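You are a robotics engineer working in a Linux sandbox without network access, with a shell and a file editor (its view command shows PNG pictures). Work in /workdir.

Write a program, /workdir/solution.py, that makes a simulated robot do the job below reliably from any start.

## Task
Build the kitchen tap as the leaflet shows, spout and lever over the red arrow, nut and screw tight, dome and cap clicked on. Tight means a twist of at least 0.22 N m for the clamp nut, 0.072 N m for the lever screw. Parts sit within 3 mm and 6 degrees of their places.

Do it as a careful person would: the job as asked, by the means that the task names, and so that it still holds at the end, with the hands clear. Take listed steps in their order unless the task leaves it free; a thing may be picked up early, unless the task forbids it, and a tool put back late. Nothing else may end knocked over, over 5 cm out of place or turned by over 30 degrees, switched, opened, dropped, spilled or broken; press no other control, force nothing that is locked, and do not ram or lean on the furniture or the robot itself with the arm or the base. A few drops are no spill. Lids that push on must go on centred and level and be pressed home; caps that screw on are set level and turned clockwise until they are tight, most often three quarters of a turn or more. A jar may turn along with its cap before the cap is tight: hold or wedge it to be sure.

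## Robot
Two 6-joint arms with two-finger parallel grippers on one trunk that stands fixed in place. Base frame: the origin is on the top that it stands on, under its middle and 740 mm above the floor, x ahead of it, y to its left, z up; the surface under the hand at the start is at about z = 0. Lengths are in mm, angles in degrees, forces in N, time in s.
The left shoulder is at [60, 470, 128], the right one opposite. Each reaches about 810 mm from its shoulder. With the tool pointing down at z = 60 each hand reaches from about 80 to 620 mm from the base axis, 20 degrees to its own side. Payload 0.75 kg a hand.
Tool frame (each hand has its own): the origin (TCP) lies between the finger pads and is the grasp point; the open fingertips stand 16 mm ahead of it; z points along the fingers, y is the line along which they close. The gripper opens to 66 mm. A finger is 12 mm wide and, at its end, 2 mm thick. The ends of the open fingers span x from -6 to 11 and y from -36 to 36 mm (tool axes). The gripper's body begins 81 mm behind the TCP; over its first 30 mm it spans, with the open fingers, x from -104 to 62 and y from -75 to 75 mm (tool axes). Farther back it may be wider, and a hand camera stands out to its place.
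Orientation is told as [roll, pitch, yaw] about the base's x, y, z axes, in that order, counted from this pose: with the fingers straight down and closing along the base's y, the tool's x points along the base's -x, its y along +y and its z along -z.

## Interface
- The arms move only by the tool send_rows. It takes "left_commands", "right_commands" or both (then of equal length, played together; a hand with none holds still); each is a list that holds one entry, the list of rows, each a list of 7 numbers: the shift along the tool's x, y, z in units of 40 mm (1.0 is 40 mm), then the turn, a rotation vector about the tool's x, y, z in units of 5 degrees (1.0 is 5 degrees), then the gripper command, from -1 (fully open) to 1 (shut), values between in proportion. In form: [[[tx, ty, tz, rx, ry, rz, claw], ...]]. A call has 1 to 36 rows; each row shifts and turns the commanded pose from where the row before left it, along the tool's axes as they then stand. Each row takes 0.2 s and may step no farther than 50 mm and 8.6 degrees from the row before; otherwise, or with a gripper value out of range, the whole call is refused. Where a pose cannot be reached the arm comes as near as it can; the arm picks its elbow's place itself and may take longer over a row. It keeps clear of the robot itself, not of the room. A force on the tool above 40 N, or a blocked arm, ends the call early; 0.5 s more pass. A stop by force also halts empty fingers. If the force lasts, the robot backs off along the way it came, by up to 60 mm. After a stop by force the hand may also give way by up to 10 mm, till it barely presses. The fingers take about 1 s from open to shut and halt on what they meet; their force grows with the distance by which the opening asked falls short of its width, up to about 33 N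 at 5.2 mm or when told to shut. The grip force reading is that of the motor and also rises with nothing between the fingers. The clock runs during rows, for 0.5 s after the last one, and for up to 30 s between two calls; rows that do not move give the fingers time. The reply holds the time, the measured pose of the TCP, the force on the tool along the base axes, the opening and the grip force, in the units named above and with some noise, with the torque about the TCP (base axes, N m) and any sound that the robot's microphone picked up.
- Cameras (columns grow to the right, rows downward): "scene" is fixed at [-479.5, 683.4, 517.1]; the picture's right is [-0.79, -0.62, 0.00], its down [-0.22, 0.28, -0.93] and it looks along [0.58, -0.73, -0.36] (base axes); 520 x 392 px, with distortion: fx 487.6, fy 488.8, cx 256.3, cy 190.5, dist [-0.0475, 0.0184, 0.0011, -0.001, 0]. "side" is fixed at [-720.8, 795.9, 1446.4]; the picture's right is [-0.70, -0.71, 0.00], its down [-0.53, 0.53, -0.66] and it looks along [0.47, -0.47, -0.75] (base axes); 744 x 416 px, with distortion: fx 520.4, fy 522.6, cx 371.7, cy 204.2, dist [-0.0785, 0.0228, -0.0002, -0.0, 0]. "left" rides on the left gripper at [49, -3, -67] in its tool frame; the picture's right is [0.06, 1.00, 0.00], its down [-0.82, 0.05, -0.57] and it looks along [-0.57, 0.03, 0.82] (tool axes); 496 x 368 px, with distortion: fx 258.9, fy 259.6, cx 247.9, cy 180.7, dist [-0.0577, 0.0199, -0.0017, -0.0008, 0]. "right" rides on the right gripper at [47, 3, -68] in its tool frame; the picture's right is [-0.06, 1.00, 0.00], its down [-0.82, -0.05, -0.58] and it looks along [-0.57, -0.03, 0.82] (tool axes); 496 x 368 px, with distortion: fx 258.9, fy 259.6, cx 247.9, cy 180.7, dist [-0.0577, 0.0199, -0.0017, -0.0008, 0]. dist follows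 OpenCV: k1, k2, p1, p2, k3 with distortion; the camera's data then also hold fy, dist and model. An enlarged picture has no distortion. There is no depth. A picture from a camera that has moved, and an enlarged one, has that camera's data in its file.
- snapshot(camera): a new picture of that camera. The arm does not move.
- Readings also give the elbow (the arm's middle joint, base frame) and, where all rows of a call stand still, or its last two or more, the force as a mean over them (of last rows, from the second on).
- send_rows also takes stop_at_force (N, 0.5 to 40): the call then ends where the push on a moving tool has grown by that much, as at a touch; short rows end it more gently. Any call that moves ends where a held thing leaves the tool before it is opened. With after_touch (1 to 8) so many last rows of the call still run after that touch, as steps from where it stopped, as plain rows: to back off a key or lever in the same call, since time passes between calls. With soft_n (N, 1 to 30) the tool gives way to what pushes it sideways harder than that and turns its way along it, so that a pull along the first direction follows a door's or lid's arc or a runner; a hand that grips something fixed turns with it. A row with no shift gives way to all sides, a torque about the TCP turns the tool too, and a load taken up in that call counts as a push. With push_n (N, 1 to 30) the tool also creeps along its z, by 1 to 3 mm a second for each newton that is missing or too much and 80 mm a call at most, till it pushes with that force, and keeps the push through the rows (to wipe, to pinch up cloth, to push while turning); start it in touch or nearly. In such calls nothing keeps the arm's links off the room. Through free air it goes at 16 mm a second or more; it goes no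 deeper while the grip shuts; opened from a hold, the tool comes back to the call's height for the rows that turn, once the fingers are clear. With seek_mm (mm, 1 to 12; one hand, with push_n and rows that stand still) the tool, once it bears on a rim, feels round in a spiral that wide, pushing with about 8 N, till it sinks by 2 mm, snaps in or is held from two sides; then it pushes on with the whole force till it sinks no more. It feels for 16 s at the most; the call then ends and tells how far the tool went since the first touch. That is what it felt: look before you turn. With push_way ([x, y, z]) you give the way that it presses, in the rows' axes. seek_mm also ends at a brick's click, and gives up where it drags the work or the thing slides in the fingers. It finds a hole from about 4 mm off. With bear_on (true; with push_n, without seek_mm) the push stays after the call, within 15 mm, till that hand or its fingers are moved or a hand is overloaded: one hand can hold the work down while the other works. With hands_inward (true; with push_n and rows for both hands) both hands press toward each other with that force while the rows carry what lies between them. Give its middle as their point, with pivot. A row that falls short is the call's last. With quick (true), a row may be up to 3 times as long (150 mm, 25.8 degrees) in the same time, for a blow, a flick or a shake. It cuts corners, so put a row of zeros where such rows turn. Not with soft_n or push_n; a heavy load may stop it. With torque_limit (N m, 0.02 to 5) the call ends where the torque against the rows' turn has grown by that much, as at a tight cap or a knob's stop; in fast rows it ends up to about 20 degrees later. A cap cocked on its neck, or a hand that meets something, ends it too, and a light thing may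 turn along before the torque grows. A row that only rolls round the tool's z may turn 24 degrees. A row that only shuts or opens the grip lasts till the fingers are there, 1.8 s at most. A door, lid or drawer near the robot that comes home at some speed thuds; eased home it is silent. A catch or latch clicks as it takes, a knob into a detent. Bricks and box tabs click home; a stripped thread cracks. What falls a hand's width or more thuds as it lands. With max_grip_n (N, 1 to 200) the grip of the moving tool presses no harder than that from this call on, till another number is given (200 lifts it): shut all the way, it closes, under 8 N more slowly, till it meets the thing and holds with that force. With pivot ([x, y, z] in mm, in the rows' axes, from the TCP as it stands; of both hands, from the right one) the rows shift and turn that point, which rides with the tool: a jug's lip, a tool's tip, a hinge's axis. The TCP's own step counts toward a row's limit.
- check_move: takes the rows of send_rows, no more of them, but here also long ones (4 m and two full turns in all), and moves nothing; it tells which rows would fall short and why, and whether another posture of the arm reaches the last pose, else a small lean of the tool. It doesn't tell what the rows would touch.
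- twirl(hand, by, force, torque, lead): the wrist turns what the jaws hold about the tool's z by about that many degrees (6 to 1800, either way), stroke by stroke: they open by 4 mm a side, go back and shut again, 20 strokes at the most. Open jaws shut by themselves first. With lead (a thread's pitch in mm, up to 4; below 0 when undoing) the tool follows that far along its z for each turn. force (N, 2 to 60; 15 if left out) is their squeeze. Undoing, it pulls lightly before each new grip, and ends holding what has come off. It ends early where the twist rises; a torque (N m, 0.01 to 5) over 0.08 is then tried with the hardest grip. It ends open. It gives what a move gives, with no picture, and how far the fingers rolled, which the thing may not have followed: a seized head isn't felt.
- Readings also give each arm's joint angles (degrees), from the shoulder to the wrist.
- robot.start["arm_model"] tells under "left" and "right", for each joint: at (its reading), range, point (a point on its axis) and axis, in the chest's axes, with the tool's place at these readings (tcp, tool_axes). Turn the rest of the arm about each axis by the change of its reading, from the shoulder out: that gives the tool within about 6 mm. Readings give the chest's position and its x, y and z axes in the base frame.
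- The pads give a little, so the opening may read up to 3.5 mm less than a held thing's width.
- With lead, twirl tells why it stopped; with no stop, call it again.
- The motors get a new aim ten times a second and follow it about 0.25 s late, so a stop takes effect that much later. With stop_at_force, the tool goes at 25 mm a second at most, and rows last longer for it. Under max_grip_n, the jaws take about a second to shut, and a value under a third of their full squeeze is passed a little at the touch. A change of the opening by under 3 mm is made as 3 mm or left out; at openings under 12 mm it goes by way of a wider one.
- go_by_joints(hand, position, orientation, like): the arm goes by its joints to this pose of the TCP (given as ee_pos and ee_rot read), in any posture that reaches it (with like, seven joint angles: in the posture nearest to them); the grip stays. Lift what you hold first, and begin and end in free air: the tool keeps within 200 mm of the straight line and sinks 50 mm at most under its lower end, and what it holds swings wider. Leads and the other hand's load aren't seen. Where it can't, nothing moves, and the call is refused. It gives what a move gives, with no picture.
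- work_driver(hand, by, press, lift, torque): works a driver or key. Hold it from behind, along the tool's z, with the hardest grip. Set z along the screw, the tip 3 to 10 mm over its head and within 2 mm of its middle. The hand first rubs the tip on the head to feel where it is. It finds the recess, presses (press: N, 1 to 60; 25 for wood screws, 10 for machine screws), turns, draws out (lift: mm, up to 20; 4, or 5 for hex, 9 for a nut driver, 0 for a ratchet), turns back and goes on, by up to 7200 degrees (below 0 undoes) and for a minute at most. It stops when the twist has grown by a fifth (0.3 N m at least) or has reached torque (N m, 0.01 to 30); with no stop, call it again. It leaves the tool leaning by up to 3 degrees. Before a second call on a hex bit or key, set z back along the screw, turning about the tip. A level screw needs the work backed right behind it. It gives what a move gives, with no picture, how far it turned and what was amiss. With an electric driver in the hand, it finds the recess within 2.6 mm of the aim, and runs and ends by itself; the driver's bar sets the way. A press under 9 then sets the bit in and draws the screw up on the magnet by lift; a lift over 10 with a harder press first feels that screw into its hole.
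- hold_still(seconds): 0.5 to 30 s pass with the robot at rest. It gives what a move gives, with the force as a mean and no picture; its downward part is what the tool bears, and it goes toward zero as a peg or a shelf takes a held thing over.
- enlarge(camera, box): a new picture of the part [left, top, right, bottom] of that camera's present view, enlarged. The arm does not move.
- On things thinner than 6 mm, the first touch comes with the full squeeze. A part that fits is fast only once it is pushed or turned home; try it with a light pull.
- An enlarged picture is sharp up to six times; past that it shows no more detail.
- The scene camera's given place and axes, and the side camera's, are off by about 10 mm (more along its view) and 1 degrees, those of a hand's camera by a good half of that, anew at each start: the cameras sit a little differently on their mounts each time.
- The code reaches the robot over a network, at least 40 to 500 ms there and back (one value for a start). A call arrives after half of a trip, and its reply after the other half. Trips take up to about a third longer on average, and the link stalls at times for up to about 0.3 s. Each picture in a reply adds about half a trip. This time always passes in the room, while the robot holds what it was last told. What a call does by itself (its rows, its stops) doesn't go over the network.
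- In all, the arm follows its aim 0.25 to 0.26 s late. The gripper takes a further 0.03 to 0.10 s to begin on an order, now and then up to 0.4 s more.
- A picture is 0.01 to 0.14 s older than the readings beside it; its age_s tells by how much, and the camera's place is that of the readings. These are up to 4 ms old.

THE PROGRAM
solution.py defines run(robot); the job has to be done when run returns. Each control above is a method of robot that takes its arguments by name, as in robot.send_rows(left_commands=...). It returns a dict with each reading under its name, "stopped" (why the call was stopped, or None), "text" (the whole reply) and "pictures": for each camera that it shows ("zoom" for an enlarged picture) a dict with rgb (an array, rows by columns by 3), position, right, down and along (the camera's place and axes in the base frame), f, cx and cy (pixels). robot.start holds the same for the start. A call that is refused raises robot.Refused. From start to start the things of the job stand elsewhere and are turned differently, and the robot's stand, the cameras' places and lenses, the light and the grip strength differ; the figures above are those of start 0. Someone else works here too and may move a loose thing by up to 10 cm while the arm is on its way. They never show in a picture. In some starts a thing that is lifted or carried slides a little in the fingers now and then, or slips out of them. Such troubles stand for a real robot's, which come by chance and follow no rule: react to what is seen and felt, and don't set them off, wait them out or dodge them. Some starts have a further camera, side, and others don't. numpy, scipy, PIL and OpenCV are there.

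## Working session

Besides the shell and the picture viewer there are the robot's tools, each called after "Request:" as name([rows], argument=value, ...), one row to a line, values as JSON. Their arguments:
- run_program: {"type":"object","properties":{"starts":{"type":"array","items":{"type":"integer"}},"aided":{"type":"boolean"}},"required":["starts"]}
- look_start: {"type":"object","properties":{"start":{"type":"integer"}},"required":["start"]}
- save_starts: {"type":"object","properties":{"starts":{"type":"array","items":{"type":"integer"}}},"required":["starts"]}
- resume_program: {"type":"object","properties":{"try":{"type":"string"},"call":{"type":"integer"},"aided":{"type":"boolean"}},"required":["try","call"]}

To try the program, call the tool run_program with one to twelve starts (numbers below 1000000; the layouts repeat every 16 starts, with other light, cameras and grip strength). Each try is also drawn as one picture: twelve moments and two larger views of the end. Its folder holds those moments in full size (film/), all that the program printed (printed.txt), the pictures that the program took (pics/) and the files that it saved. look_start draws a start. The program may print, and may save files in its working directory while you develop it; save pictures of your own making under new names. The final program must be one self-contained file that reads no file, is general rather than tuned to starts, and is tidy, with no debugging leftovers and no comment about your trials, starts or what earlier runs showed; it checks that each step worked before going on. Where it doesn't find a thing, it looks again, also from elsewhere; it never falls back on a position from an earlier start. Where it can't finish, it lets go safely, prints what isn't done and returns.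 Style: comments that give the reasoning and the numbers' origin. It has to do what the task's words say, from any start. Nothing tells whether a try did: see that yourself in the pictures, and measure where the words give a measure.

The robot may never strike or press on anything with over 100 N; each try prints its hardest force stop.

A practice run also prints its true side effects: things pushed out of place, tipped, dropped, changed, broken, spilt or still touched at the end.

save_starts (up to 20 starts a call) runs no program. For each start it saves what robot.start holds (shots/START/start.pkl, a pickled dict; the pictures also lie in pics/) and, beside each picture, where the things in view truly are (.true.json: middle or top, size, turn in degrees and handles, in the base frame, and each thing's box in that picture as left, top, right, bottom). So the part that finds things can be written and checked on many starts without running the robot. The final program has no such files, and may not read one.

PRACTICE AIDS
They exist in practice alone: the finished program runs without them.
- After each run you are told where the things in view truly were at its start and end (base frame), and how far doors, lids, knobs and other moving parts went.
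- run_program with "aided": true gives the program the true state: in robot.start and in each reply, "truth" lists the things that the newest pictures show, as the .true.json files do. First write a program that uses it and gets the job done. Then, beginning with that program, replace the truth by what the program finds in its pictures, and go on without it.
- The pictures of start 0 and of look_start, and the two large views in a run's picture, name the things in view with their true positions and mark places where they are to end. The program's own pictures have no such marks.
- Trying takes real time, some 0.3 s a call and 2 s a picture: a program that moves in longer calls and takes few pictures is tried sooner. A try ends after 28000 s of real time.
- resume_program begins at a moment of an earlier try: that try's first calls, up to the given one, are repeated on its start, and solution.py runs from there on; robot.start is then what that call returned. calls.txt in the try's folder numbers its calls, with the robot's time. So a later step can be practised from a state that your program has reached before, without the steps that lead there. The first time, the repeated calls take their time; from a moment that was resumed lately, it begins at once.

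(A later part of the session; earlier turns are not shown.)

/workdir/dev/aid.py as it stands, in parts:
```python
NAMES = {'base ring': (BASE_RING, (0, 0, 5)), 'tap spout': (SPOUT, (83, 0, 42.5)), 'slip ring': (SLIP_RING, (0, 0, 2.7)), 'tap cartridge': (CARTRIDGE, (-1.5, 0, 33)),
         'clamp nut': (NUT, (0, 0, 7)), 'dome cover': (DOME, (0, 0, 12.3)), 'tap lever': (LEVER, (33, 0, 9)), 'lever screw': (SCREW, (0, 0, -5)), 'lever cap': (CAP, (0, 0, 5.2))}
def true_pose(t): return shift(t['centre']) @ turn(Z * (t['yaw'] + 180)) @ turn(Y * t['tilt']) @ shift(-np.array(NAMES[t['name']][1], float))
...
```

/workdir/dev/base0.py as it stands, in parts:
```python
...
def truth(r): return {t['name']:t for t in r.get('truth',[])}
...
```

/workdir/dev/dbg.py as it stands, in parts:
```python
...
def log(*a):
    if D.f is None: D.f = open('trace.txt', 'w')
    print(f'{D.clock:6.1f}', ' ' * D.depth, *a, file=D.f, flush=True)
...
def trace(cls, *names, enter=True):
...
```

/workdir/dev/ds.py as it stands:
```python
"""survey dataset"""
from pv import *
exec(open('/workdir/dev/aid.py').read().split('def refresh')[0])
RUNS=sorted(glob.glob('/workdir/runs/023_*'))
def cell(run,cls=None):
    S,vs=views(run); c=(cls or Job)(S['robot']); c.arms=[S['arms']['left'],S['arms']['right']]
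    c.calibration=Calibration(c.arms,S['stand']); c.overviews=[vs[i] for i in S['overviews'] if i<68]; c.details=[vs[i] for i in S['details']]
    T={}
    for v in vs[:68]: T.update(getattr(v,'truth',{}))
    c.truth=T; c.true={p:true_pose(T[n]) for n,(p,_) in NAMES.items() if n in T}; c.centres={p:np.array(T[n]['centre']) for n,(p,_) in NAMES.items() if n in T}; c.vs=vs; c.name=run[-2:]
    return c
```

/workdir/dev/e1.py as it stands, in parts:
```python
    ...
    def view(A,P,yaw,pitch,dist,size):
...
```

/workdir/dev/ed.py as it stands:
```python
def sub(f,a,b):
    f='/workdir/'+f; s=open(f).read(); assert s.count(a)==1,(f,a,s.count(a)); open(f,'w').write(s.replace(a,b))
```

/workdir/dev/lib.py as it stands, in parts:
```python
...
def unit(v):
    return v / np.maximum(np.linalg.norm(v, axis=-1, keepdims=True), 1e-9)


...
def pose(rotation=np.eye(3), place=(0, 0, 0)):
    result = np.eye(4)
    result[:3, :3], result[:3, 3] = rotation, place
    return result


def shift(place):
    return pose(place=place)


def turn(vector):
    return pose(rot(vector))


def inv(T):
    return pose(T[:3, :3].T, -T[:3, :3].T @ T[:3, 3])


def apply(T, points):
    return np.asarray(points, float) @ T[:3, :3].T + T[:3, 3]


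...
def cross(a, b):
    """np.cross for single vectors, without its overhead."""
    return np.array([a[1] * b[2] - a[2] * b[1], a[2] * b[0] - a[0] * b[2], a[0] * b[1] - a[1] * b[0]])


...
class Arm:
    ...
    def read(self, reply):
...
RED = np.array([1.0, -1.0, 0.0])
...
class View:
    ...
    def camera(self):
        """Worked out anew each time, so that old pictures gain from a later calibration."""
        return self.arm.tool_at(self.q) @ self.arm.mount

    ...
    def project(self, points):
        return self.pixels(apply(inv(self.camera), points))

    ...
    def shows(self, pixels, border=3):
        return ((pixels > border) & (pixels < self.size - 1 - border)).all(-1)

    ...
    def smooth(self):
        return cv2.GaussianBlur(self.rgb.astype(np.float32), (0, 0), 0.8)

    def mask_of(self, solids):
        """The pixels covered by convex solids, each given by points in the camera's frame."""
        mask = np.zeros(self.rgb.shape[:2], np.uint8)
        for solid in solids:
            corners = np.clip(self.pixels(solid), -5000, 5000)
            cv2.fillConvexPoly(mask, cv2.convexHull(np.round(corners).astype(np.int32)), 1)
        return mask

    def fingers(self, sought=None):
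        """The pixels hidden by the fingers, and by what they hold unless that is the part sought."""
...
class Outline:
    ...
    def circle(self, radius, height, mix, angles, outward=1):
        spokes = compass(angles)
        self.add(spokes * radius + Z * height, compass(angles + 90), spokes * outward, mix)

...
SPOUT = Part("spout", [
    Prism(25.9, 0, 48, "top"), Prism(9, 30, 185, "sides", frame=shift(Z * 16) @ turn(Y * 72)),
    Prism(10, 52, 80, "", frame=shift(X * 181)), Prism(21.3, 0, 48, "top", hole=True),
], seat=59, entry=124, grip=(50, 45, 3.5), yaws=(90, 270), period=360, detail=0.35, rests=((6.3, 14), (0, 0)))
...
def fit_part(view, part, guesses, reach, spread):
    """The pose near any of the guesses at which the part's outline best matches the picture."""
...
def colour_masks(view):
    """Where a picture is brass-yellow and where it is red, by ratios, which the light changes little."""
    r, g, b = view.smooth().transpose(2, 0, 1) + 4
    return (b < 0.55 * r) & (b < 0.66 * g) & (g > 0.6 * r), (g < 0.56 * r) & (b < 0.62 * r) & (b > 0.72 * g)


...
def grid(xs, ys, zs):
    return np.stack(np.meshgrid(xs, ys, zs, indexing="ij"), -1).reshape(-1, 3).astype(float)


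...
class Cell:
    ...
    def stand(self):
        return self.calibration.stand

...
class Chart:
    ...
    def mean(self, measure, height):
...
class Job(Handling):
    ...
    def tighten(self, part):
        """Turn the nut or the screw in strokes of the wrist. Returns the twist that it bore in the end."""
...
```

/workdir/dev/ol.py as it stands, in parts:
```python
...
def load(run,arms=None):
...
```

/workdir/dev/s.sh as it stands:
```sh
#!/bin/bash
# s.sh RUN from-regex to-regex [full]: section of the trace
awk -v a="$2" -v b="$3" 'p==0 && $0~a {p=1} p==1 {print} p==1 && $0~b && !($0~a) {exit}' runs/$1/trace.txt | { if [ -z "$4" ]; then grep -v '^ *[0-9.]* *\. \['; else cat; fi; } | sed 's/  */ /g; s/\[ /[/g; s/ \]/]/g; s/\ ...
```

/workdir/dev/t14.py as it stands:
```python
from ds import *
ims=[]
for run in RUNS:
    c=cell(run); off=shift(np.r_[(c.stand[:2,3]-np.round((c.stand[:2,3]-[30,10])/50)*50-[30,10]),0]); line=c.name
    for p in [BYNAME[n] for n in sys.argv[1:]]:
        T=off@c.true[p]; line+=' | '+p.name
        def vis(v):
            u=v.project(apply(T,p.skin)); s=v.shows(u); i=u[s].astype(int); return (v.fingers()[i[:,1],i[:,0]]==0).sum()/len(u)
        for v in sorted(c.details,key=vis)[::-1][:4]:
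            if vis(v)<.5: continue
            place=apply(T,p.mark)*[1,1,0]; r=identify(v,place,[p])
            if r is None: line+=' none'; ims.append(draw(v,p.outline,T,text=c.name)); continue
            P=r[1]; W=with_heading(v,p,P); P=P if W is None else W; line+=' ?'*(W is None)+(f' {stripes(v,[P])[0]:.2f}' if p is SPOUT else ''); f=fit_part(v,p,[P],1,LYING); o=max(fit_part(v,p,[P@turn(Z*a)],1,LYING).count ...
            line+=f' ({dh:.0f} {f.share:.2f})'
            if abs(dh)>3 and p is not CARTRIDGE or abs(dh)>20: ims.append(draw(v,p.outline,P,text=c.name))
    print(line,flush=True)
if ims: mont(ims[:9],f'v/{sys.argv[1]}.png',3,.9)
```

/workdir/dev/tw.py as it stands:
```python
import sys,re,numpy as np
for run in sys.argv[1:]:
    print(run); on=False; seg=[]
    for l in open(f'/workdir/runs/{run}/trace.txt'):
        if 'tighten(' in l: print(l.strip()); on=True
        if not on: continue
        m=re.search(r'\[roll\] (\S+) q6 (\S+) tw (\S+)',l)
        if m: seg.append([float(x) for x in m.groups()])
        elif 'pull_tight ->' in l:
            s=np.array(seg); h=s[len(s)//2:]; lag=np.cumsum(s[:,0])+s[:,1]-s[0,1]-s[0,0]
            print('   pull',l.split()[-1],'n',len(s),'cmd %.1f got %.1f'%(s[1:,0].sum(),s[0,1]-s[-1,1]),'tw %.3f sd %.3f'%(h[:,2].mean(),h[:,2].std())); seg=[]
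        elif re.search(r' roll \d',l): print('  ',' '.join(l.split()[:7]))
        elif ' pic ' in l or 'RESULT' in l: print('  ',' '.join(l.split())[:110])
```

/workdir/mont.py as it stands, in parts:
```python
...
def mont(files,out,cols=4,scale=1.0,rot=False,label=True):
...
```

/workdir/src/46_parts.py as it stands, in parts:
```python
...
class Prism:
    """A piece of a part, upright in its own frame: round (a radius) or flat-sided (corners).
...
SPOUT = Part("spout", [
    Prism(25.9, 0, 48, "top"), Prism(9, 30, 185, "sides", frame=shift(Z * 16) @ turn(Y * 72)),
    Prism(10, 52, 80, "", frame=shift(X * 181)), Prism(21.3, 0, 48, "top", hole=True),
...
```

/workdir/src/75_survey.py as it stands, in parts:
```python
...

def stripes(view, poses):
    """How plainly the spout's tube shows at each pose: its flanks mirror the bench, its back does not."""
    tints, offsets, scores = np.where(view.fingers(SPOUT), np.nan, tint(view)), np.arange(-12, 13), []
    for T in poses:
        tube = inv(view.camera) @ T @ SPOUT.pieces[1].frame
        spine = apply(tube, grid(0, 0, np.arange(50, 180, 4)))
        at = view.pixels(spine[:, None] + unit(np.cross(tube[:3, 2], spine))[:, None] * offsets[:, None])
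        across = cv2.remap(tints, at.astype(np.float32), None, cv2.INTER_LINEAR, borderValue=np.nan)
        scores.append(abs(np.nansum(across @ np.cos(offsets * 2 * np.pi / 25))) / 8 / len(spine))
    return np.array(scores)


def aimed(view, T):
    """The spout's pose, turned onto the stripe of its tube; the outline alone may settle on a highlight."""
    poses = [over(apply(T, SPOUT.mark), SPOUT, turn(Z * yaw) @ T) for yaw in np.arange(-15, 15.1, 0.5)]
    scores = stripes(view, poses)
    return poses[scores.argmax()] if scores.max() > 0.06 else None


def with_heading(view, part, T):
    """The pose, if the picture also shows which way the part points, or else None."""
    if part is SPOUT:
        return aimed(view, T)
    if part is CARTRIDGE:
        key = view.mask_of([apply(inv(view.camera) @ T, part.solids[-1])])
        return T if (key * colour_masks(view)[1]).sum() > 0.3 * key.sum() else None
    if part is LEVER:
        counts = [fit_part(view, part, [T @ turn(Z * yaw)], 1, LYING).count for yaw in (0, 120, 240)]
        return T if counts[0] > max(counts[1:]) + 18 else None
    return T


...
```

View /workdir/v/spout.png

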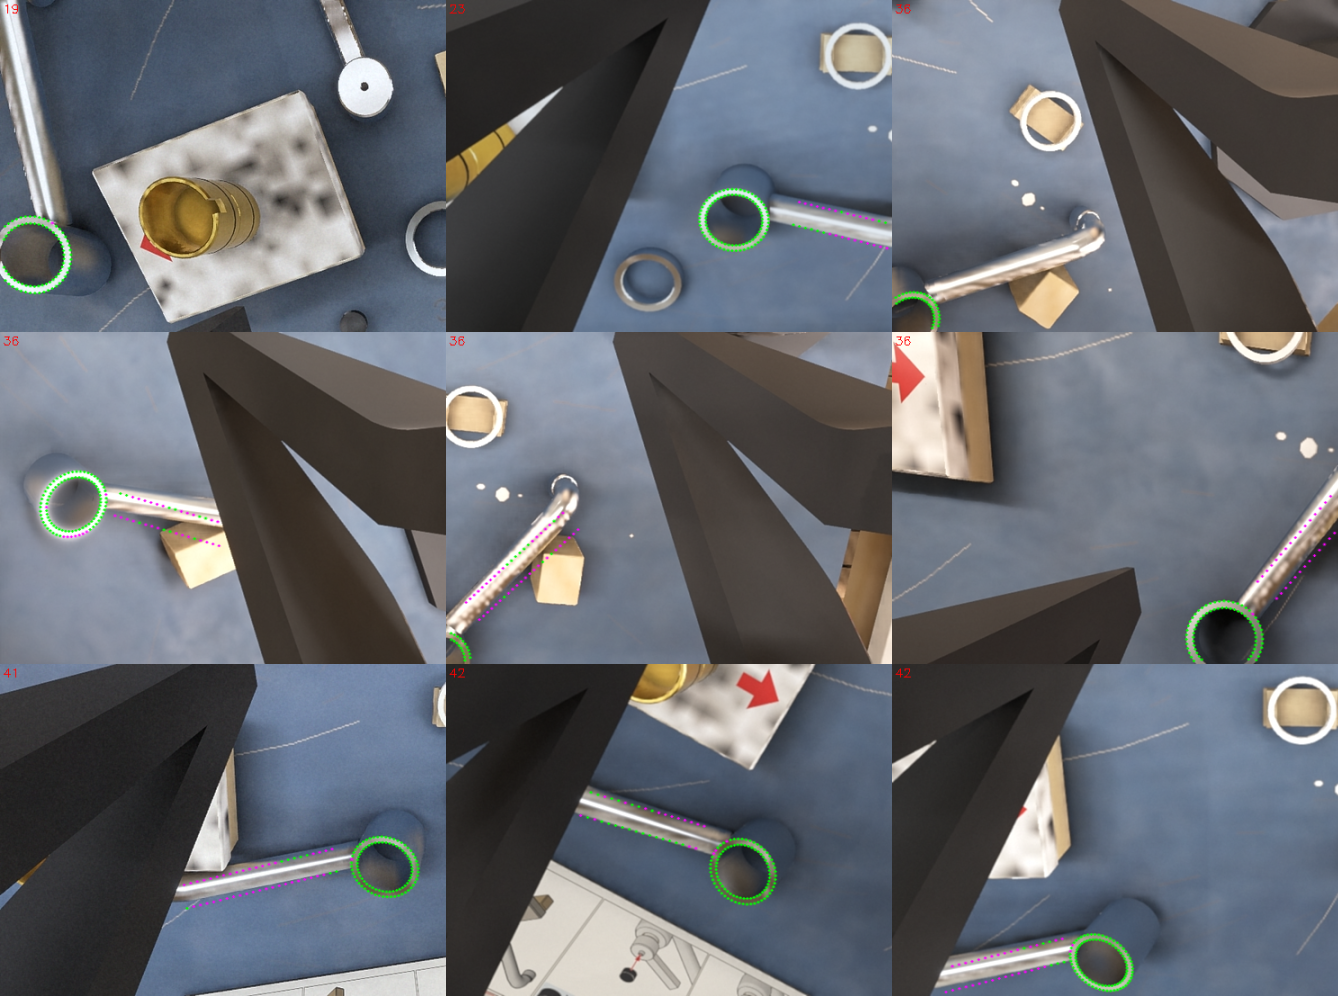

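```bash
cd /workdir && export OMP_NUM_THREADS=1; python3 - <<'E'
import sys; sys.path.insert(0,'/workdir/dev')
from ds import *
ims=[]
for run in RUNS[:7]:
    c=cell(run); off=shift(np.r_[(c.stand[:2,3]-np.round((c.stand[:2,3]-[30,10])/50)*50-[30,10]),0]); best=[]
    for v in c.vs:
        if v.arm is None or 'tap spout' not in v.truth or v.part is SPOUT: continue
        T=off@true_pose(v.truth['tap spout'])
        if T[2,3]>40: T=shift(c.stand[:3,3]+Z*59.6)@pose(T[:3,:3])
        e=apply(inv(T),v.camera[:3,3])-[90,0,45]; u=v.project(apply(T,SPOUT.skin)); s=v.shows(u); i=u[s].astype(int); vis=(v.fingers()[i[:,1],i[:,0]]==0).sum()/len(u)
        best.append((abs(e[1])/np.hypot(e[1],e[2])*min(vis,.95)**2,v.index,T))
    _,i,T=max(best,key=lambda b:b[:2]); v=c.vs[i]
    T=fit_part(v,SPOUT,[T],6,[.1,.1,.1,5,5,.3]).pose
    P=grid(np.arange(-30,210,.5),0,np.arange(105,-10,-.5)).reshape(480,230,3).transpose(1,0,2); im=cv2.remap(v.rgb[:,:,::-1].copy(),v.project(apply(T,P)).astype(np.float32),None,1)
    for p in apply(SPOUT.pieces[1].frame,grid(0,0,np.arange(30,186,8))): cv2.circle(im,(int((p[0]+30)*2),int((105-p[2])*2)),1,(0,0,255),-1)
    e=apply(inv(T),v.camera[:3,3])-[90,0,45]; cv2.putText(im,f'{c.name}:{i} el{math.degrees(math.atan2(e[2],abs(e[1]))):.0f}',(2,12),0,.45,(0,0,255)); ims.append(im)
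mont(ims[:6],'v/a.png',3,1)
E
```

```text
(no output)
```

View /workdir/v/a.png

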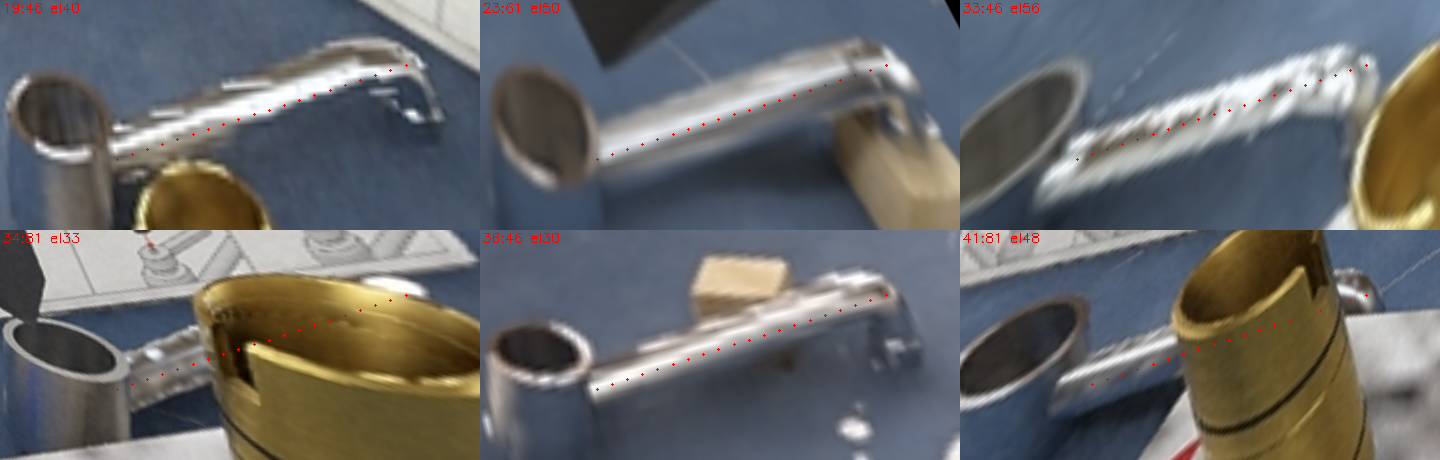

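```bash
cd /workdir && export OMP_NUM_THREADS=1; python3 - <<'E'
import sys; sys.path.insert(0,'/workdir/dev')
from ed import sub
s=open('src/75_survey.py').read(); a=s.index('def stripes'); b=s.index('def aimed')
s=s[:a]+'''def stripes(view, poses):
    """How plainly the spout's tube shows at each pose: its back mirrors the ceiling, its flanks the bench."""
    light, scores = np.where(view.fingers(SPOUT), np.nan, np.log(view.smooth()[..., 0] + 3)), []
    for T in poses:
        tube = T @ SPOUT.pieces[1].frame
        spine = apply(tube, grid(0, 0, np.arange(50, 170, 4)))
        sight = unit(view.camera[:3, 3] - spine)
        back, aside = spine + 10 * unit(sight + Z), unit(np.cross(tube[:3, 2], sight))
        at = view.project(back[:, None] + aside[:, None] * np.arange(-11.5, 12)[:, None]).astype(np.float32)
        left, near, far, right = cv2.remap(light, at, None, cv2.INTER_LINEAR, borderValue=np.nan).reshape(-1, 4, 6).mean(2).T
        contrast = np.tanh(2 * (near - left)) + np.tanh(2 * (far - right))
        scores.append(np.nansum(contrast) / 2 / len(spine))
    return np.array(scores)


'''+s[b:]
open('src/75_survey.py','w').write(s)
sub('src/75_survey.py',"scores.max() > 0.06","scores.max() > 0.3")
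sub('src/75_survey.py','''        key = view.mask_of([apply(inv(view.camera) @ T, part.solids[-1])])
        return T if (key * colour_masks(view)[1]).sum() > 0.3 * key.sum() else None
''','''        poses = [T @ turn(Z * yaw) for yaw in range(0, 360, 90)]  # the stem is square
        keys = [view.mask_of([apply(inv(view.camera) @ P, part.solids[-1])]) for P in poses]
        redness = np.array([(key * (np.log(view.smooth() + 3) @ RED)).sum() / (key.sum() + 1) for key in keys])
        return poses[redness.argmax()] if redness.max() > max(0, np.sort(redness)[-2]) + 0.2 else None
''')
sub('src/46_parts.py','Prism(9, 30, 185, "sides", frame=shift(Z * 16) @ turn(Y * 72))','Prism(9.5, 30, 175, "sides", frame=shift(Z * 16) @ turn(Y * 71.5))')
E
python3 build.py dbg.py aid.py tr.py x2.py; python3 dev/t14.py spout >/tmp/o0 & python3 dev/t14.py cartridge > /tmp/o1; wait; cat /tmp/o0 /tmp/o1
```

```text
19 | spout 0.67 (-0 0.89) 0.70 (-0 0.91) 0.52 (-3 0.73) 0.64 (-0 0.79)
23 | spout 0.78 (-2 0.88) 0.87 (-1 0.84) 0.80 (-0 0.87) 0.46 (-2 0.90)
33 | spout 0.68 (-0 0.92) ? 0.15 (-7 0.92) 0.68 (-0 1.00)
34 | spout 0.74 (-1 0.86) 0.41 (-1 0.99)
36 | spout 0.80 (-1 0.70) 0.43 (-1 0.79) 0.81 (5 0.52) 0.47 (-0 0.92)
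41 | spout 0.82 (0 0.89) 0.70 (2 0.88) 0.31 (0 0.94) 0.80 (-0 0.94)
42 | spout 0.81 (1 0.94) 0.56 (2 0.86) 0.52 (2 0.81)
43 | spout 0.58 (-4 0.78) 0.74 (0 0.74)
45 | spout 0.68 (-1 0.84) 0.69 (3 0.80) ? 0.13 (1 1.00)
46 | spout 0.78 (2 0.80) 0.64 (3 0.76) ? 0.08 (-8 0.81) 0.43 (2 0.94)
19 | cartridge (-1 0.94) ? (-0 0.92)
23 | cartridge (2 0.90) ? (1 0.90) ? (7 0.81) ? (0 0.87)
33 | cartridge (-2 0.92) (1 0.94) (-0 0.93)
34 | cartridge (-1 0.87) ? (-94 0.88)
36 | cartridge (0 0.99) ? (2 0.84) ? (-1 1.00)
41 | cartridge (1 0.92) (-1 0.96)
42 | cartridge (-1 0.89) ? (1 0.88) (2 0.90)
43 | cartridge (-2 0.90) (-2 0.91) (-0 0.93) ? (-88 0.88)
45 | cartridge (1 0.87) (1 0.96)
46 | cartridge (-0 0.86) (-2 0.94) ? (-5 0.85) (-0 0.93)
```

```bash
cd /workdir && export OMP_NUM_THREADS=1; bash dev/s.sh 023_start41 '===== cartridge' '===== clamp' | grep -E 'fit|RESULT|sink|hold|align' | cut -c1-130; python3 dev/tw.py 023_start36 023_start34 | grep -v pic | sed 's/  */ /g' | awk '/tighten\(screw/{p=1} /023_/{p=0; print} p' | cut -c1-70 | paste - - | cut -c1-150
```

```text
 306.5 fit v103 cartridge Fit([129.9 115.2 -0.8] h-166.0 l0.1 s0.78 n151)
 313.5 sink 36.7 n 4 miss [0.1 0.2 0.2] [0.1 -0 -0] F [1 -2 3]
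 316.5 fit v104 cartridge Fit([129.3 122.3 28.3] h-165.8 l1.2 s0.70 n97)
 316.5 fit v104 cartridge Fit([129.3 122.3 28.3] h-165.8 l1.2 s0.70 n97)
 316.5 hold change [-0.1 0 -0.1 -0.2 -0.1 0.5] w 22.6 true ([132, 122, 62], -167, 1, [28, 95])
 324.3 fit v105 cartridge Fit([277.3 62.6 153.9] h89.7 l1.7 s0.63 n88)
 324.3 fit v105 cartridge Fit([277.3 62.6 153.9] h89.7 l1.8 s0.63 n88)
 324.3 hold change [0.3 0.2 -0.3 -0.3 0.3 -0.5] w 22.6 true ([279, 62, 187], 89, 2, [154, 221])
 326.7 fit v106 cartridge Fit([278.8 61.7 135.1] h89.8 l0.2 s0.66 n93)
 326.7 fit v106 cartridge Fit([278.8 61.7 135.1] h89.8 l0.2 s0.66 n93)
 326.7 hold change [-0.1 -0.1 -0.2 0.1 -0.1 0.4] w 22.6 true ([280, 60, 169], 89, 1, [135, 202])
 336.5 sink 119.0 n 12 miss [0.1 0.9 -0.2] [0.1 0.1 -0] F [0 -2 5]
 341.2 sink 96.0 n 6 miss [0.1 0.3 0.6] [0.4 0.1 0.2] F [1 -3 6]
 363.5 sink 89.0 n 28 miss [-0.2 0.6 -0.7] [0.3 0.1 0] F [-2 3 32]
 370.9 fit v107 cartridge Fit([277.1 60 90.6] h71.0 l0.6 s0.75 n97)
 370.9 RESULT cartridge [-0.7 1.3 -0.4] h-19.0 l0.6 ([280, 59, 124], 89, 1, [91, 157]) 
 370.9 align(cartridge,-18.98) #335
 380.6 sink 128.1 n 3 miss [0.9 0.2 0.4] [0.1 0 0] F [0 -2 2]
 390.2 fit v108 cartridge Fit([277.5 59.4 90.8] h97.2 l0.8 s0.77 n100)
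 390.2 RESULT cartridge [-1.2 1 -0.2] h7.2 l0.8 ([280, 59, 124], 94, 1, [91, 158]) 
 390.2 align(cartridge,7.18) #351
 399.8 sink 128.3 n 4 miss [-0.7 0.4 0.6] [-0.1 0.1 -0] F [1 -1 3]
 409.7 fit v109 cartridge Fit([278.2 58.9 90.7] h91.3 l0.9 s0.73 n91)
 409.7 RESULT cartridge [-1.7 0.3 -0.3] h1.3 l0.9 ([280, 59, 124], 87, 1, [91, 158]) 
023_start36	1086.5 tighten(screw) #726
 1112.1 roll 307.3 q6 -139.3 tw 0.002	 1126.6 roll 307.3 q6 -139.1 tw 0.031
 1156.4 roll 307.3 q6 -139.3 tw 0.004	 1183.7 roll 307.2 q6 -139.2 tw 0.03
 1213.3 roll 307.0 q6 -139.5 tw 0.012	 1251.3 roll 307.2 q6 -139.8 tw 0.012
 1278.9 roll 307.5 q6 -139.4 tw 0.026	 1306.7 roll 307.2 q6 133.3 tw -0.076
 pull 0 n 7 cmd 9.0 got 9.1 tw -0.005 sd 0.015	 1384.7 roll 306.8 q6 128.3 tw -0.068
 pull 0.08 n 40 cmd 58.5 got 58.5 tw 0.079 sd 0.037	 pull 0.09 n 38 cmd 55.5 got 55.2 tw 0.079 sd 0.040
 pull 0 n 7 cmd 9.0 got 8.8 tw 0.039 sd 0.031	 1595.9 roll 306.8 q6 87.8 tw -0.031
 pull 0.07 n 40 cmd 58.5 got 58.4 tw 0.078 sd 0.035	 pull 0 n 8 cmd 10.5 got 10.5 tw 0.042 sd 0.016
 1723.0 roll 306.6 q6 106.2 tw -0.044	 pull 0 n 7 cmd 9.0 got 9.2 tw 0.048 sd 0.027
 1806.1 roll 306.4 q6 97.0 tw 0.013	 pull 0 n 7 cmd 9.0 got 9.2 tw 0.037 sd 0.012
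 1865.4 roll 306.4 q6 109.3 tw -0.028	 pull 0 n 7 cmd 9.0 got 8.7 tw 0.044 sd 0.010
 1942.5 roll 306.6 q6 131.3 tw -0.165	 pull 0.08 n 40 cmd 58.5 got 58.2 tw 0.079 sd 0.036
 pull 0.07 n 40 cmd 58.5 got 58.3 tw 0.053 sd 0.035	 pull 0.08 n 40 cmd 58.5 got 58.5 tw 0.084 sd 0.035
 pull 0.12 n 39 cmd 57.0 got 56.3 tw 0.105 sd 0.066	 2237.3 RESULT screw [-0. -0. -0.4] h0.0 l0.0 ([280.0, 10.0, 157.0], 1
 2347.3 RESULT cap [ 0.4 -0.1 -0.3] h-0.0 l0.4 ([280.0, 11.0, 167.0], 	023_start34
905.5 tighten(screw) #754	 925.9 roll 305.1 q6 -139.5 tw 0.02
 938.4 roll 305.1 q6 -139.6 tw 0.021	 951.3 roll 305.1 q6 -139.3 tw 0.028
 975.7 roll 305.1 q6 -139.5 tw 0.062	 988.5 roll 305.1 q6 -139.6 tw 0.042
 1026.5 roll 305.0 q6 -139.3 tw 0.019	 1060.2 roll 305.0 q6 -139.1 tw 0.002
 1095.6 roll 304.8 q6 90.3 tw -0.068	 pull 0 n 7 cmd 9.0 got 9.1 tw 0.038 sd 0.024
 1127.1 roll 304.1 q6 88.0 tw -0.088	 pull 0.08 n 39 cmd 57.0 got 57.0 tw 0.100 sd 0.028
 pull 0.09 n 28 cmd 40.5 got 40.5 tw 0.099 sd 0.041	 1315.3 RESULT screw [-0. -0. -0.1] h0.0 l0.0 ([330.0, 60.0, 157.0], 5
1315.3 tighten(screw) #1142	 1336.0 roll 304.3 q6 100.4 tw 0.012
 pull 0.04 n 40 cmd 58.5 got 58.8 tw 0.082 sd 0.012	 pull 0.07 n 40 cmd 58.5 got 58.4 tw 0.073 sd 0.040
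 pull 0.07 n 40 cmd 58.5 got 58.5 tw 0.069 sd 0.024	 1531.0 RESULT screw [-0. -0. -0.1] h0.0 l0.0 ([330.0, 60.0, 157.0], 2
1531.0 tighten(screw) #1382	 1561.2 roll 305.0 q6 -115.1 tw -0.053
 pull 0.06 n 40 cmd 58.5 got 58.3 tw 0.043 sd 0.038	 pull 0.09 n 40 cmd 58.5 got 58.8 tw 0.086 sd 0.043
 pull 0.08 n 40 cmd 58.5 got 58.6 tw 0.100 sd 0.026	 pull 0.10 n 33 cmd 48.0 got 48.0 tw 0.103 sd 0.038
 1803.2 RESULT screw [-0. -0. -0.1] h0.0 l0.0 ([330.0, 60.0, 157.0], 8	 1913.3 RESULT cap [ 0.3 0.7 -0.4] h0.0 l0.2 ([330.0, 60.0, 167.0], 35
```

```bash
cd /workdir
cat > dev/tw2.py <<'E'
"""per stroke: fingers' roll, screw's true advance (mod 360), grip force"""
import sys,re,glob,pickle,numpy as np
for run in sorted(glob.glob('/workdir/runs/'+sys.argv[1]+'*')):
    on=False; out=[]; last=None; q=None; rolled=0; kind=''; q0=None
    L=pickle.load(open(run+'/log.pkl','rb')); g=np.percentile([r['left_grasp_force'] for _,_,r in L if 'left_width' in r and 6<r['left_width']<10] or [0],80)
    for l in open(run+'/trace.txt'):
        if 'tighten(screw' in l: on=True
        if not on: continue
        m=re.search(r'roll\]? (\S+) q6 (\S+) tw (\S+)',l)
        if m and float(m[1])>0:
            if float(m[1])>5: rolled+=float(m[1])-140-float(m[2]); kind='R'
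            else: rolled+=1.5; kind='p'
        if 'pull_tight ->' in l: kind='p'+l.split()[-1].lstrip('0')+':'
        if 'left the tool' in l: kind+='!'
        m=re.search(r'(?:pic \d+|RESULT screw .*?) \(\[.*?\], (\S+),',l)
        if m:
            y=float(m[1])
            if last is not None and rolled: a=(last-y+40)%360-40; out.append(f'{kind}{rolled:.0f}>{a:.0f}')
            last=y; rolled=0
        if '===== cap' in l: break
    print(run[-11:],f'G{g:.0f}',' '.join(out))
E
python3 dev/tw2.py 023; python3 dev/tw2.py 022
```

```text
023_start19 G25 R307>306 p:10>10 R308>308 R308>305 R308>306 R308>309 R308>308 R308>306 p.08:60>6 p.07:57>5 p.08:60>4 p.07:60>4 p.08:54>2
023_start23 G33 R304>301 R304>291 R304>306 R304>304 R304>301 R304>303 R304>308 R76>47 R77>5 p.08:60>7 p.10:60>6 p.08:56>5 p.06:46>2 p.09:60>3
023_start33 G30 R306>318 R306>305 R306>302 R306>301 R306>301 R306>299 R307>302 R269>249 p.08:60>13 p.08:56>6 p.10:42>4
023_start34 G33 R305>304 R305>304 R304>304 R305>304 R305>307 R304>302 R304>303 R75>23 p:10>0 R76>7 p.08:58>5 p.09:42>4 R64>1 p.04:60>19 p.07:60>4 p.07:60>4 R280>0 p.06:60>3 p.09:60>4 p.08:60>8 p.10:50>2
023_start36 G32 R307>306 R306>307 R307>306 R306>299 R306>304 R307>302 R307>307 R34>12 p:10>-6 R38>20 p.08:60>13 p.09:57>5 p:10>1 R79>0 p.07:60>3 p:12>0 R60>0 p:10>0 R69>0 p:10>0 R57>0 p:10>0 R35>-1 p.08:60>4 p.07:60>2 p.08:60>3 p.12:58>5
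023_start41 G33 R307>296 R307>306 R307>309 R306>309 R306>303 R307>299 R307>309 p:10>10 R37>28 p.12:52>8 p.10:58>7
023_start42 G33 R306>300 R306>301 R306>303 R306>301 R306>305 R306>304 R306>299 R84>45 R61>-13 p.11:57>29 p:10>0 R84>1 p.09:60>5 p.09:44>3 p:10>0 R86>0 R46>0 p.12:58>7 p.10:54>2
023_start43 G0 
023_start45 G0 
023_start46 G33 R307>307 R307>312 R308>312 R307>303 R307>301 R307>308 R307>311 p.11:57>12 p.09:60>7 p.08:60>5 p.09:52>4 p:10>-1 R20>0 p:10>0 R20>0 p.08:60>3 p.09:58>3 p.08:56>3 p.08:51>1 p:10>0 R77>0 p.10:48>2 p.09:48>2 p.09:54>2 p:10>0 R41>-1 p.09:60>2 p.12:2>0
022_start16 G33 p.10:69>65
022_start19 G25 p.10:129>126 R306>307 p.11:237>236
022_start23 G0 
022_start28 G33 R308>308 R308>308 p.03:340>-24 p:10>10 p:84>83 p:306>304 R307>308 R307>307 p.10:224>200
```

```bash
cd /workdir && ls -la . src dev && wc -l src/*.py
```

```text
.:
total 160
drwxr-xr-x  9 agent agent   4096 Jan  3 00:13 .
drwxr-xr-x 22 root  root    4096 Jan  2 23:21 ..
-rw-r--r--  1 agent agent    246 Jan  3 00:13 build.py
drwxr-xr-x  2 agent agent   4096 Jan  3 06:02 dev
-rw-r--r--  1 agent agent    856 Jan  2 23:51 mont.py
drwxr-xr-x  2 agent agent   4096 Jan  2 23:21 pics
drwxr-xr-x 66 agent agent   4096 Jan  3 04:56 runs
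drwxr-xr-x 18 agent agent   4096 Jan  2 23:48 shots
-rw-r--r--  1 agent agent 107136 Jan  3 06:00 solution.py
drwxr-xr-x  2 agent agent   4096 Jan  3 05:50 src
drwxr-xr-x  3 agent agent   4096 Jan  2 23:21 start0
drwxr-xr-x  2 agent agent   4096 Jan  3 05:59 v

dev:
total 344
drwxr-xr-x 2 agent agent  4096 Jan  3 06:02 .
drwxr-xr-x 9 agent agent  4096 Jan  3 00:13 ..
-rw-r--r-- 1 agent agent  2440 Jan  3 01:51 aid.py
-rw-r--r-- 1 agent agent   896 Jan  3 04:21 aims.py
-rw-r--r-- 1 agent agent  4541 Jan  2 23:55 base0.py
-rw-r--r-- 1 agent agent  5404 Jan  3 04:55 dbg.py
-rw-r--r-- 1 agent agent  1879 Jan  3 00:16 dims.py
-rw-r--r-- 1 agent agent   673 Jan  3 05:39 ds.py
-rw-r--r-- 1 agent agent  1513 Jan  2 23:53 e1.py
-rw-r--r-- 1 agent agent   679 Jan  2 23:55 e2.py
-rw-r--r-- 1 agent agent  1713 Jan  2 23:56 e3.py
-rw-r--r-- 1 agent agent   578 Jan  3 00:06 e4.py
-rw-r--r-- 1 agent agent  1564 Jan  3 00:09 e5.py
-rw-r--r-- 1 agent agent   128 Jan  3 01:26 ed.py
-rw-r--r-- 1 agent agent  1735 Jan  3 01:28 feas.py
-rw-r--r-- 1 agent agent  1159 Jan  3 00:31 jt.py
-rw-r--r-- 1 agent agent 96182 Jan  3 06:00 lib.py
-rw-r--r-- 1 agent agent  1668 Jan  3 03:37 mkres.py
-rwxr-xr-x 1 agent agent   364 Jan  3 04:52 o.sh
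-rw-r--r-- 1 agent agent  1672 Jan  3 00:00 off.py
-rw-r--r-- 1 agent agent  1699 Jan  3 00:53 ol.py
-rw-r--r-- 1 agent agent  1169 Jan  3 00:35 plot.py
-rw-r--r-- 1 agent agent  1615 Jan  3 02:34 pv.py
-rw-r--r-- 1 agent agent 36186 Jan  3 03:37 res.py
-rwxr-xr-x 1 agent agent   445 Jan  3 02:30 s.sh
-rw-r--r-- 1 agent agent  2955 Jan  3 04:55 smoke.py
-rw-r--r-- 1 agent agent  5585 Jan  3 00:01 st1.py
-rw-r--r-- 1 agent agent  1215 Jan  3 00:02 st2.py
-rw-r--r-- 1 agent agent  3494 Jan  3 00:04 st3.py
-rw-r--r-- 1 agent agent   648 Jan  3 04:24 sv.py
-rwxr-xr-x 1 agent agent   226 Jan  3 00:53 t.sh
-rw-r--r-- 1 agent agent  2899 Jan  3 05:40 t1.py
-rw-r--r-- 1 agent agent   444 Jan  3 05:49 t10.py
-rw-r--r-- 1 agent agent   586 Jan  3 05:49 t11.py
-rw-r--r-- 1 agent agent  1454 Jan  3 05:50 t12.py
-rw-r--r-- 1 agent agent  1051 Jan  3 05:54 t13.py
-rw-r--r-- 1 agent agent  1153 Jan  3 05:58 t14.py
-rw-r--r-- 1 agent agent   472 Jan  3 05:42 t2.py
-rw-r--r-- 1 agent agent   639 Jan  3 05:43 t3.py
-rw-r--r-- 1 agent agent  2172 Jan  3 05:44 t4.py
-rw-r--r-- 1 agent agent  1058 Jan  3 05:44 t5.py
-rw-r--r-- 1 agent agent  1937 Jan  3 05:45 t6.py
-rw-r--r-- 1 agent agent   708 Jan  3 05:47 t7.py
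-rw-r--r-- 1 agent agent  1834 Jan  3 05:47 t8.py
-rw-r--r-- 1 agent agent   840 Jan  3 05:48 t9.py
-rw-r--r-- 1 agent agent  1559 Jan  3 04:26 tr.py
-rw-r--r-- 1 agent agent   776 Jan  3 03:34 tw.py
-rw-r--r-- 1 agent agent  1163 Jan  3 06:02 tw2.py
-rw-r--r-- 1 agent agent   129 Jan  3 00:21 x1.py
-rw-r--r-- 1 agent agent  1547 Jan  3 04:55 x2.py
-rw-r--r-- 1 agent agent   845 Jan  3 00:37 x3.py
-rw-r--r-- 1 agent agent   835 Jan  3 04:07 x4.py

src:
total 128
drwxr-xr-x 2 agent agent  4096 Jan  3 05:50 .
drwxr-xr-x 9 agent agent  4096 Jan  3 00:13 ..
-rw-r--r-- 1 agent agent   243 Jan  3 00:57 00_head.py
-rw-r--r-- 1 agent agent  2113 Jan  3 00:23 10_geometry.py
-rw-r--r-- 1 agent agent  2837 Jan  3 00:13 20_chain.py
-rw-r--r-- 1 agent agent 12003 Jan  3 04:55 30_arm.py
-rw-r--r-- 1 agent agent 10983 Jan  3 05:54 40_vision.py
-rw-r--r-- 1 agent agent  3476 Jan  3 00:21 45_shapes.py
-rw-r--r-- 1 agent agent  9855 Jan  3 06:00 46_parts.py
-rw-r--r-- 1 agent agent  5717 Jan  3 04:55 50_calib.py
-rw-r--r-- 1 agent agent  4497 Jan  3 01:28 60_room.py
-rw-r--r-- 1 agent agent  6390 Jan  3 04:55 70_cell.py
-rw-r--r-- 1 agent agent  8151 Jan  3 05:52 72_bench.py
-rw-r--r-- 1 agent agent  7040 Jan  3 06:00 75_survey.py
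-rw-r--r-- 1 agent agent  9143 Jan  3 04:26 80_handling.py
-rw-r--r-- 1 agent agent 13734 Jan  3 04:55 90_job.py
   12 src/00_head.py
   89 src/10_geometry.py
   60 src/20_chain.py
  240 src/30_arm.py
  220 src/40_vision.py
   65 src/45_shapes.py
  179 src/46_parts.py
  118 src/50_calib.py
   97 src/60_room.py
  131 src/70_cell.py
  137 src/72_bench.py
  135 src/75_survey.py
  171 src/80_handling.py
  285 src/90_job.py
 1939 total
```

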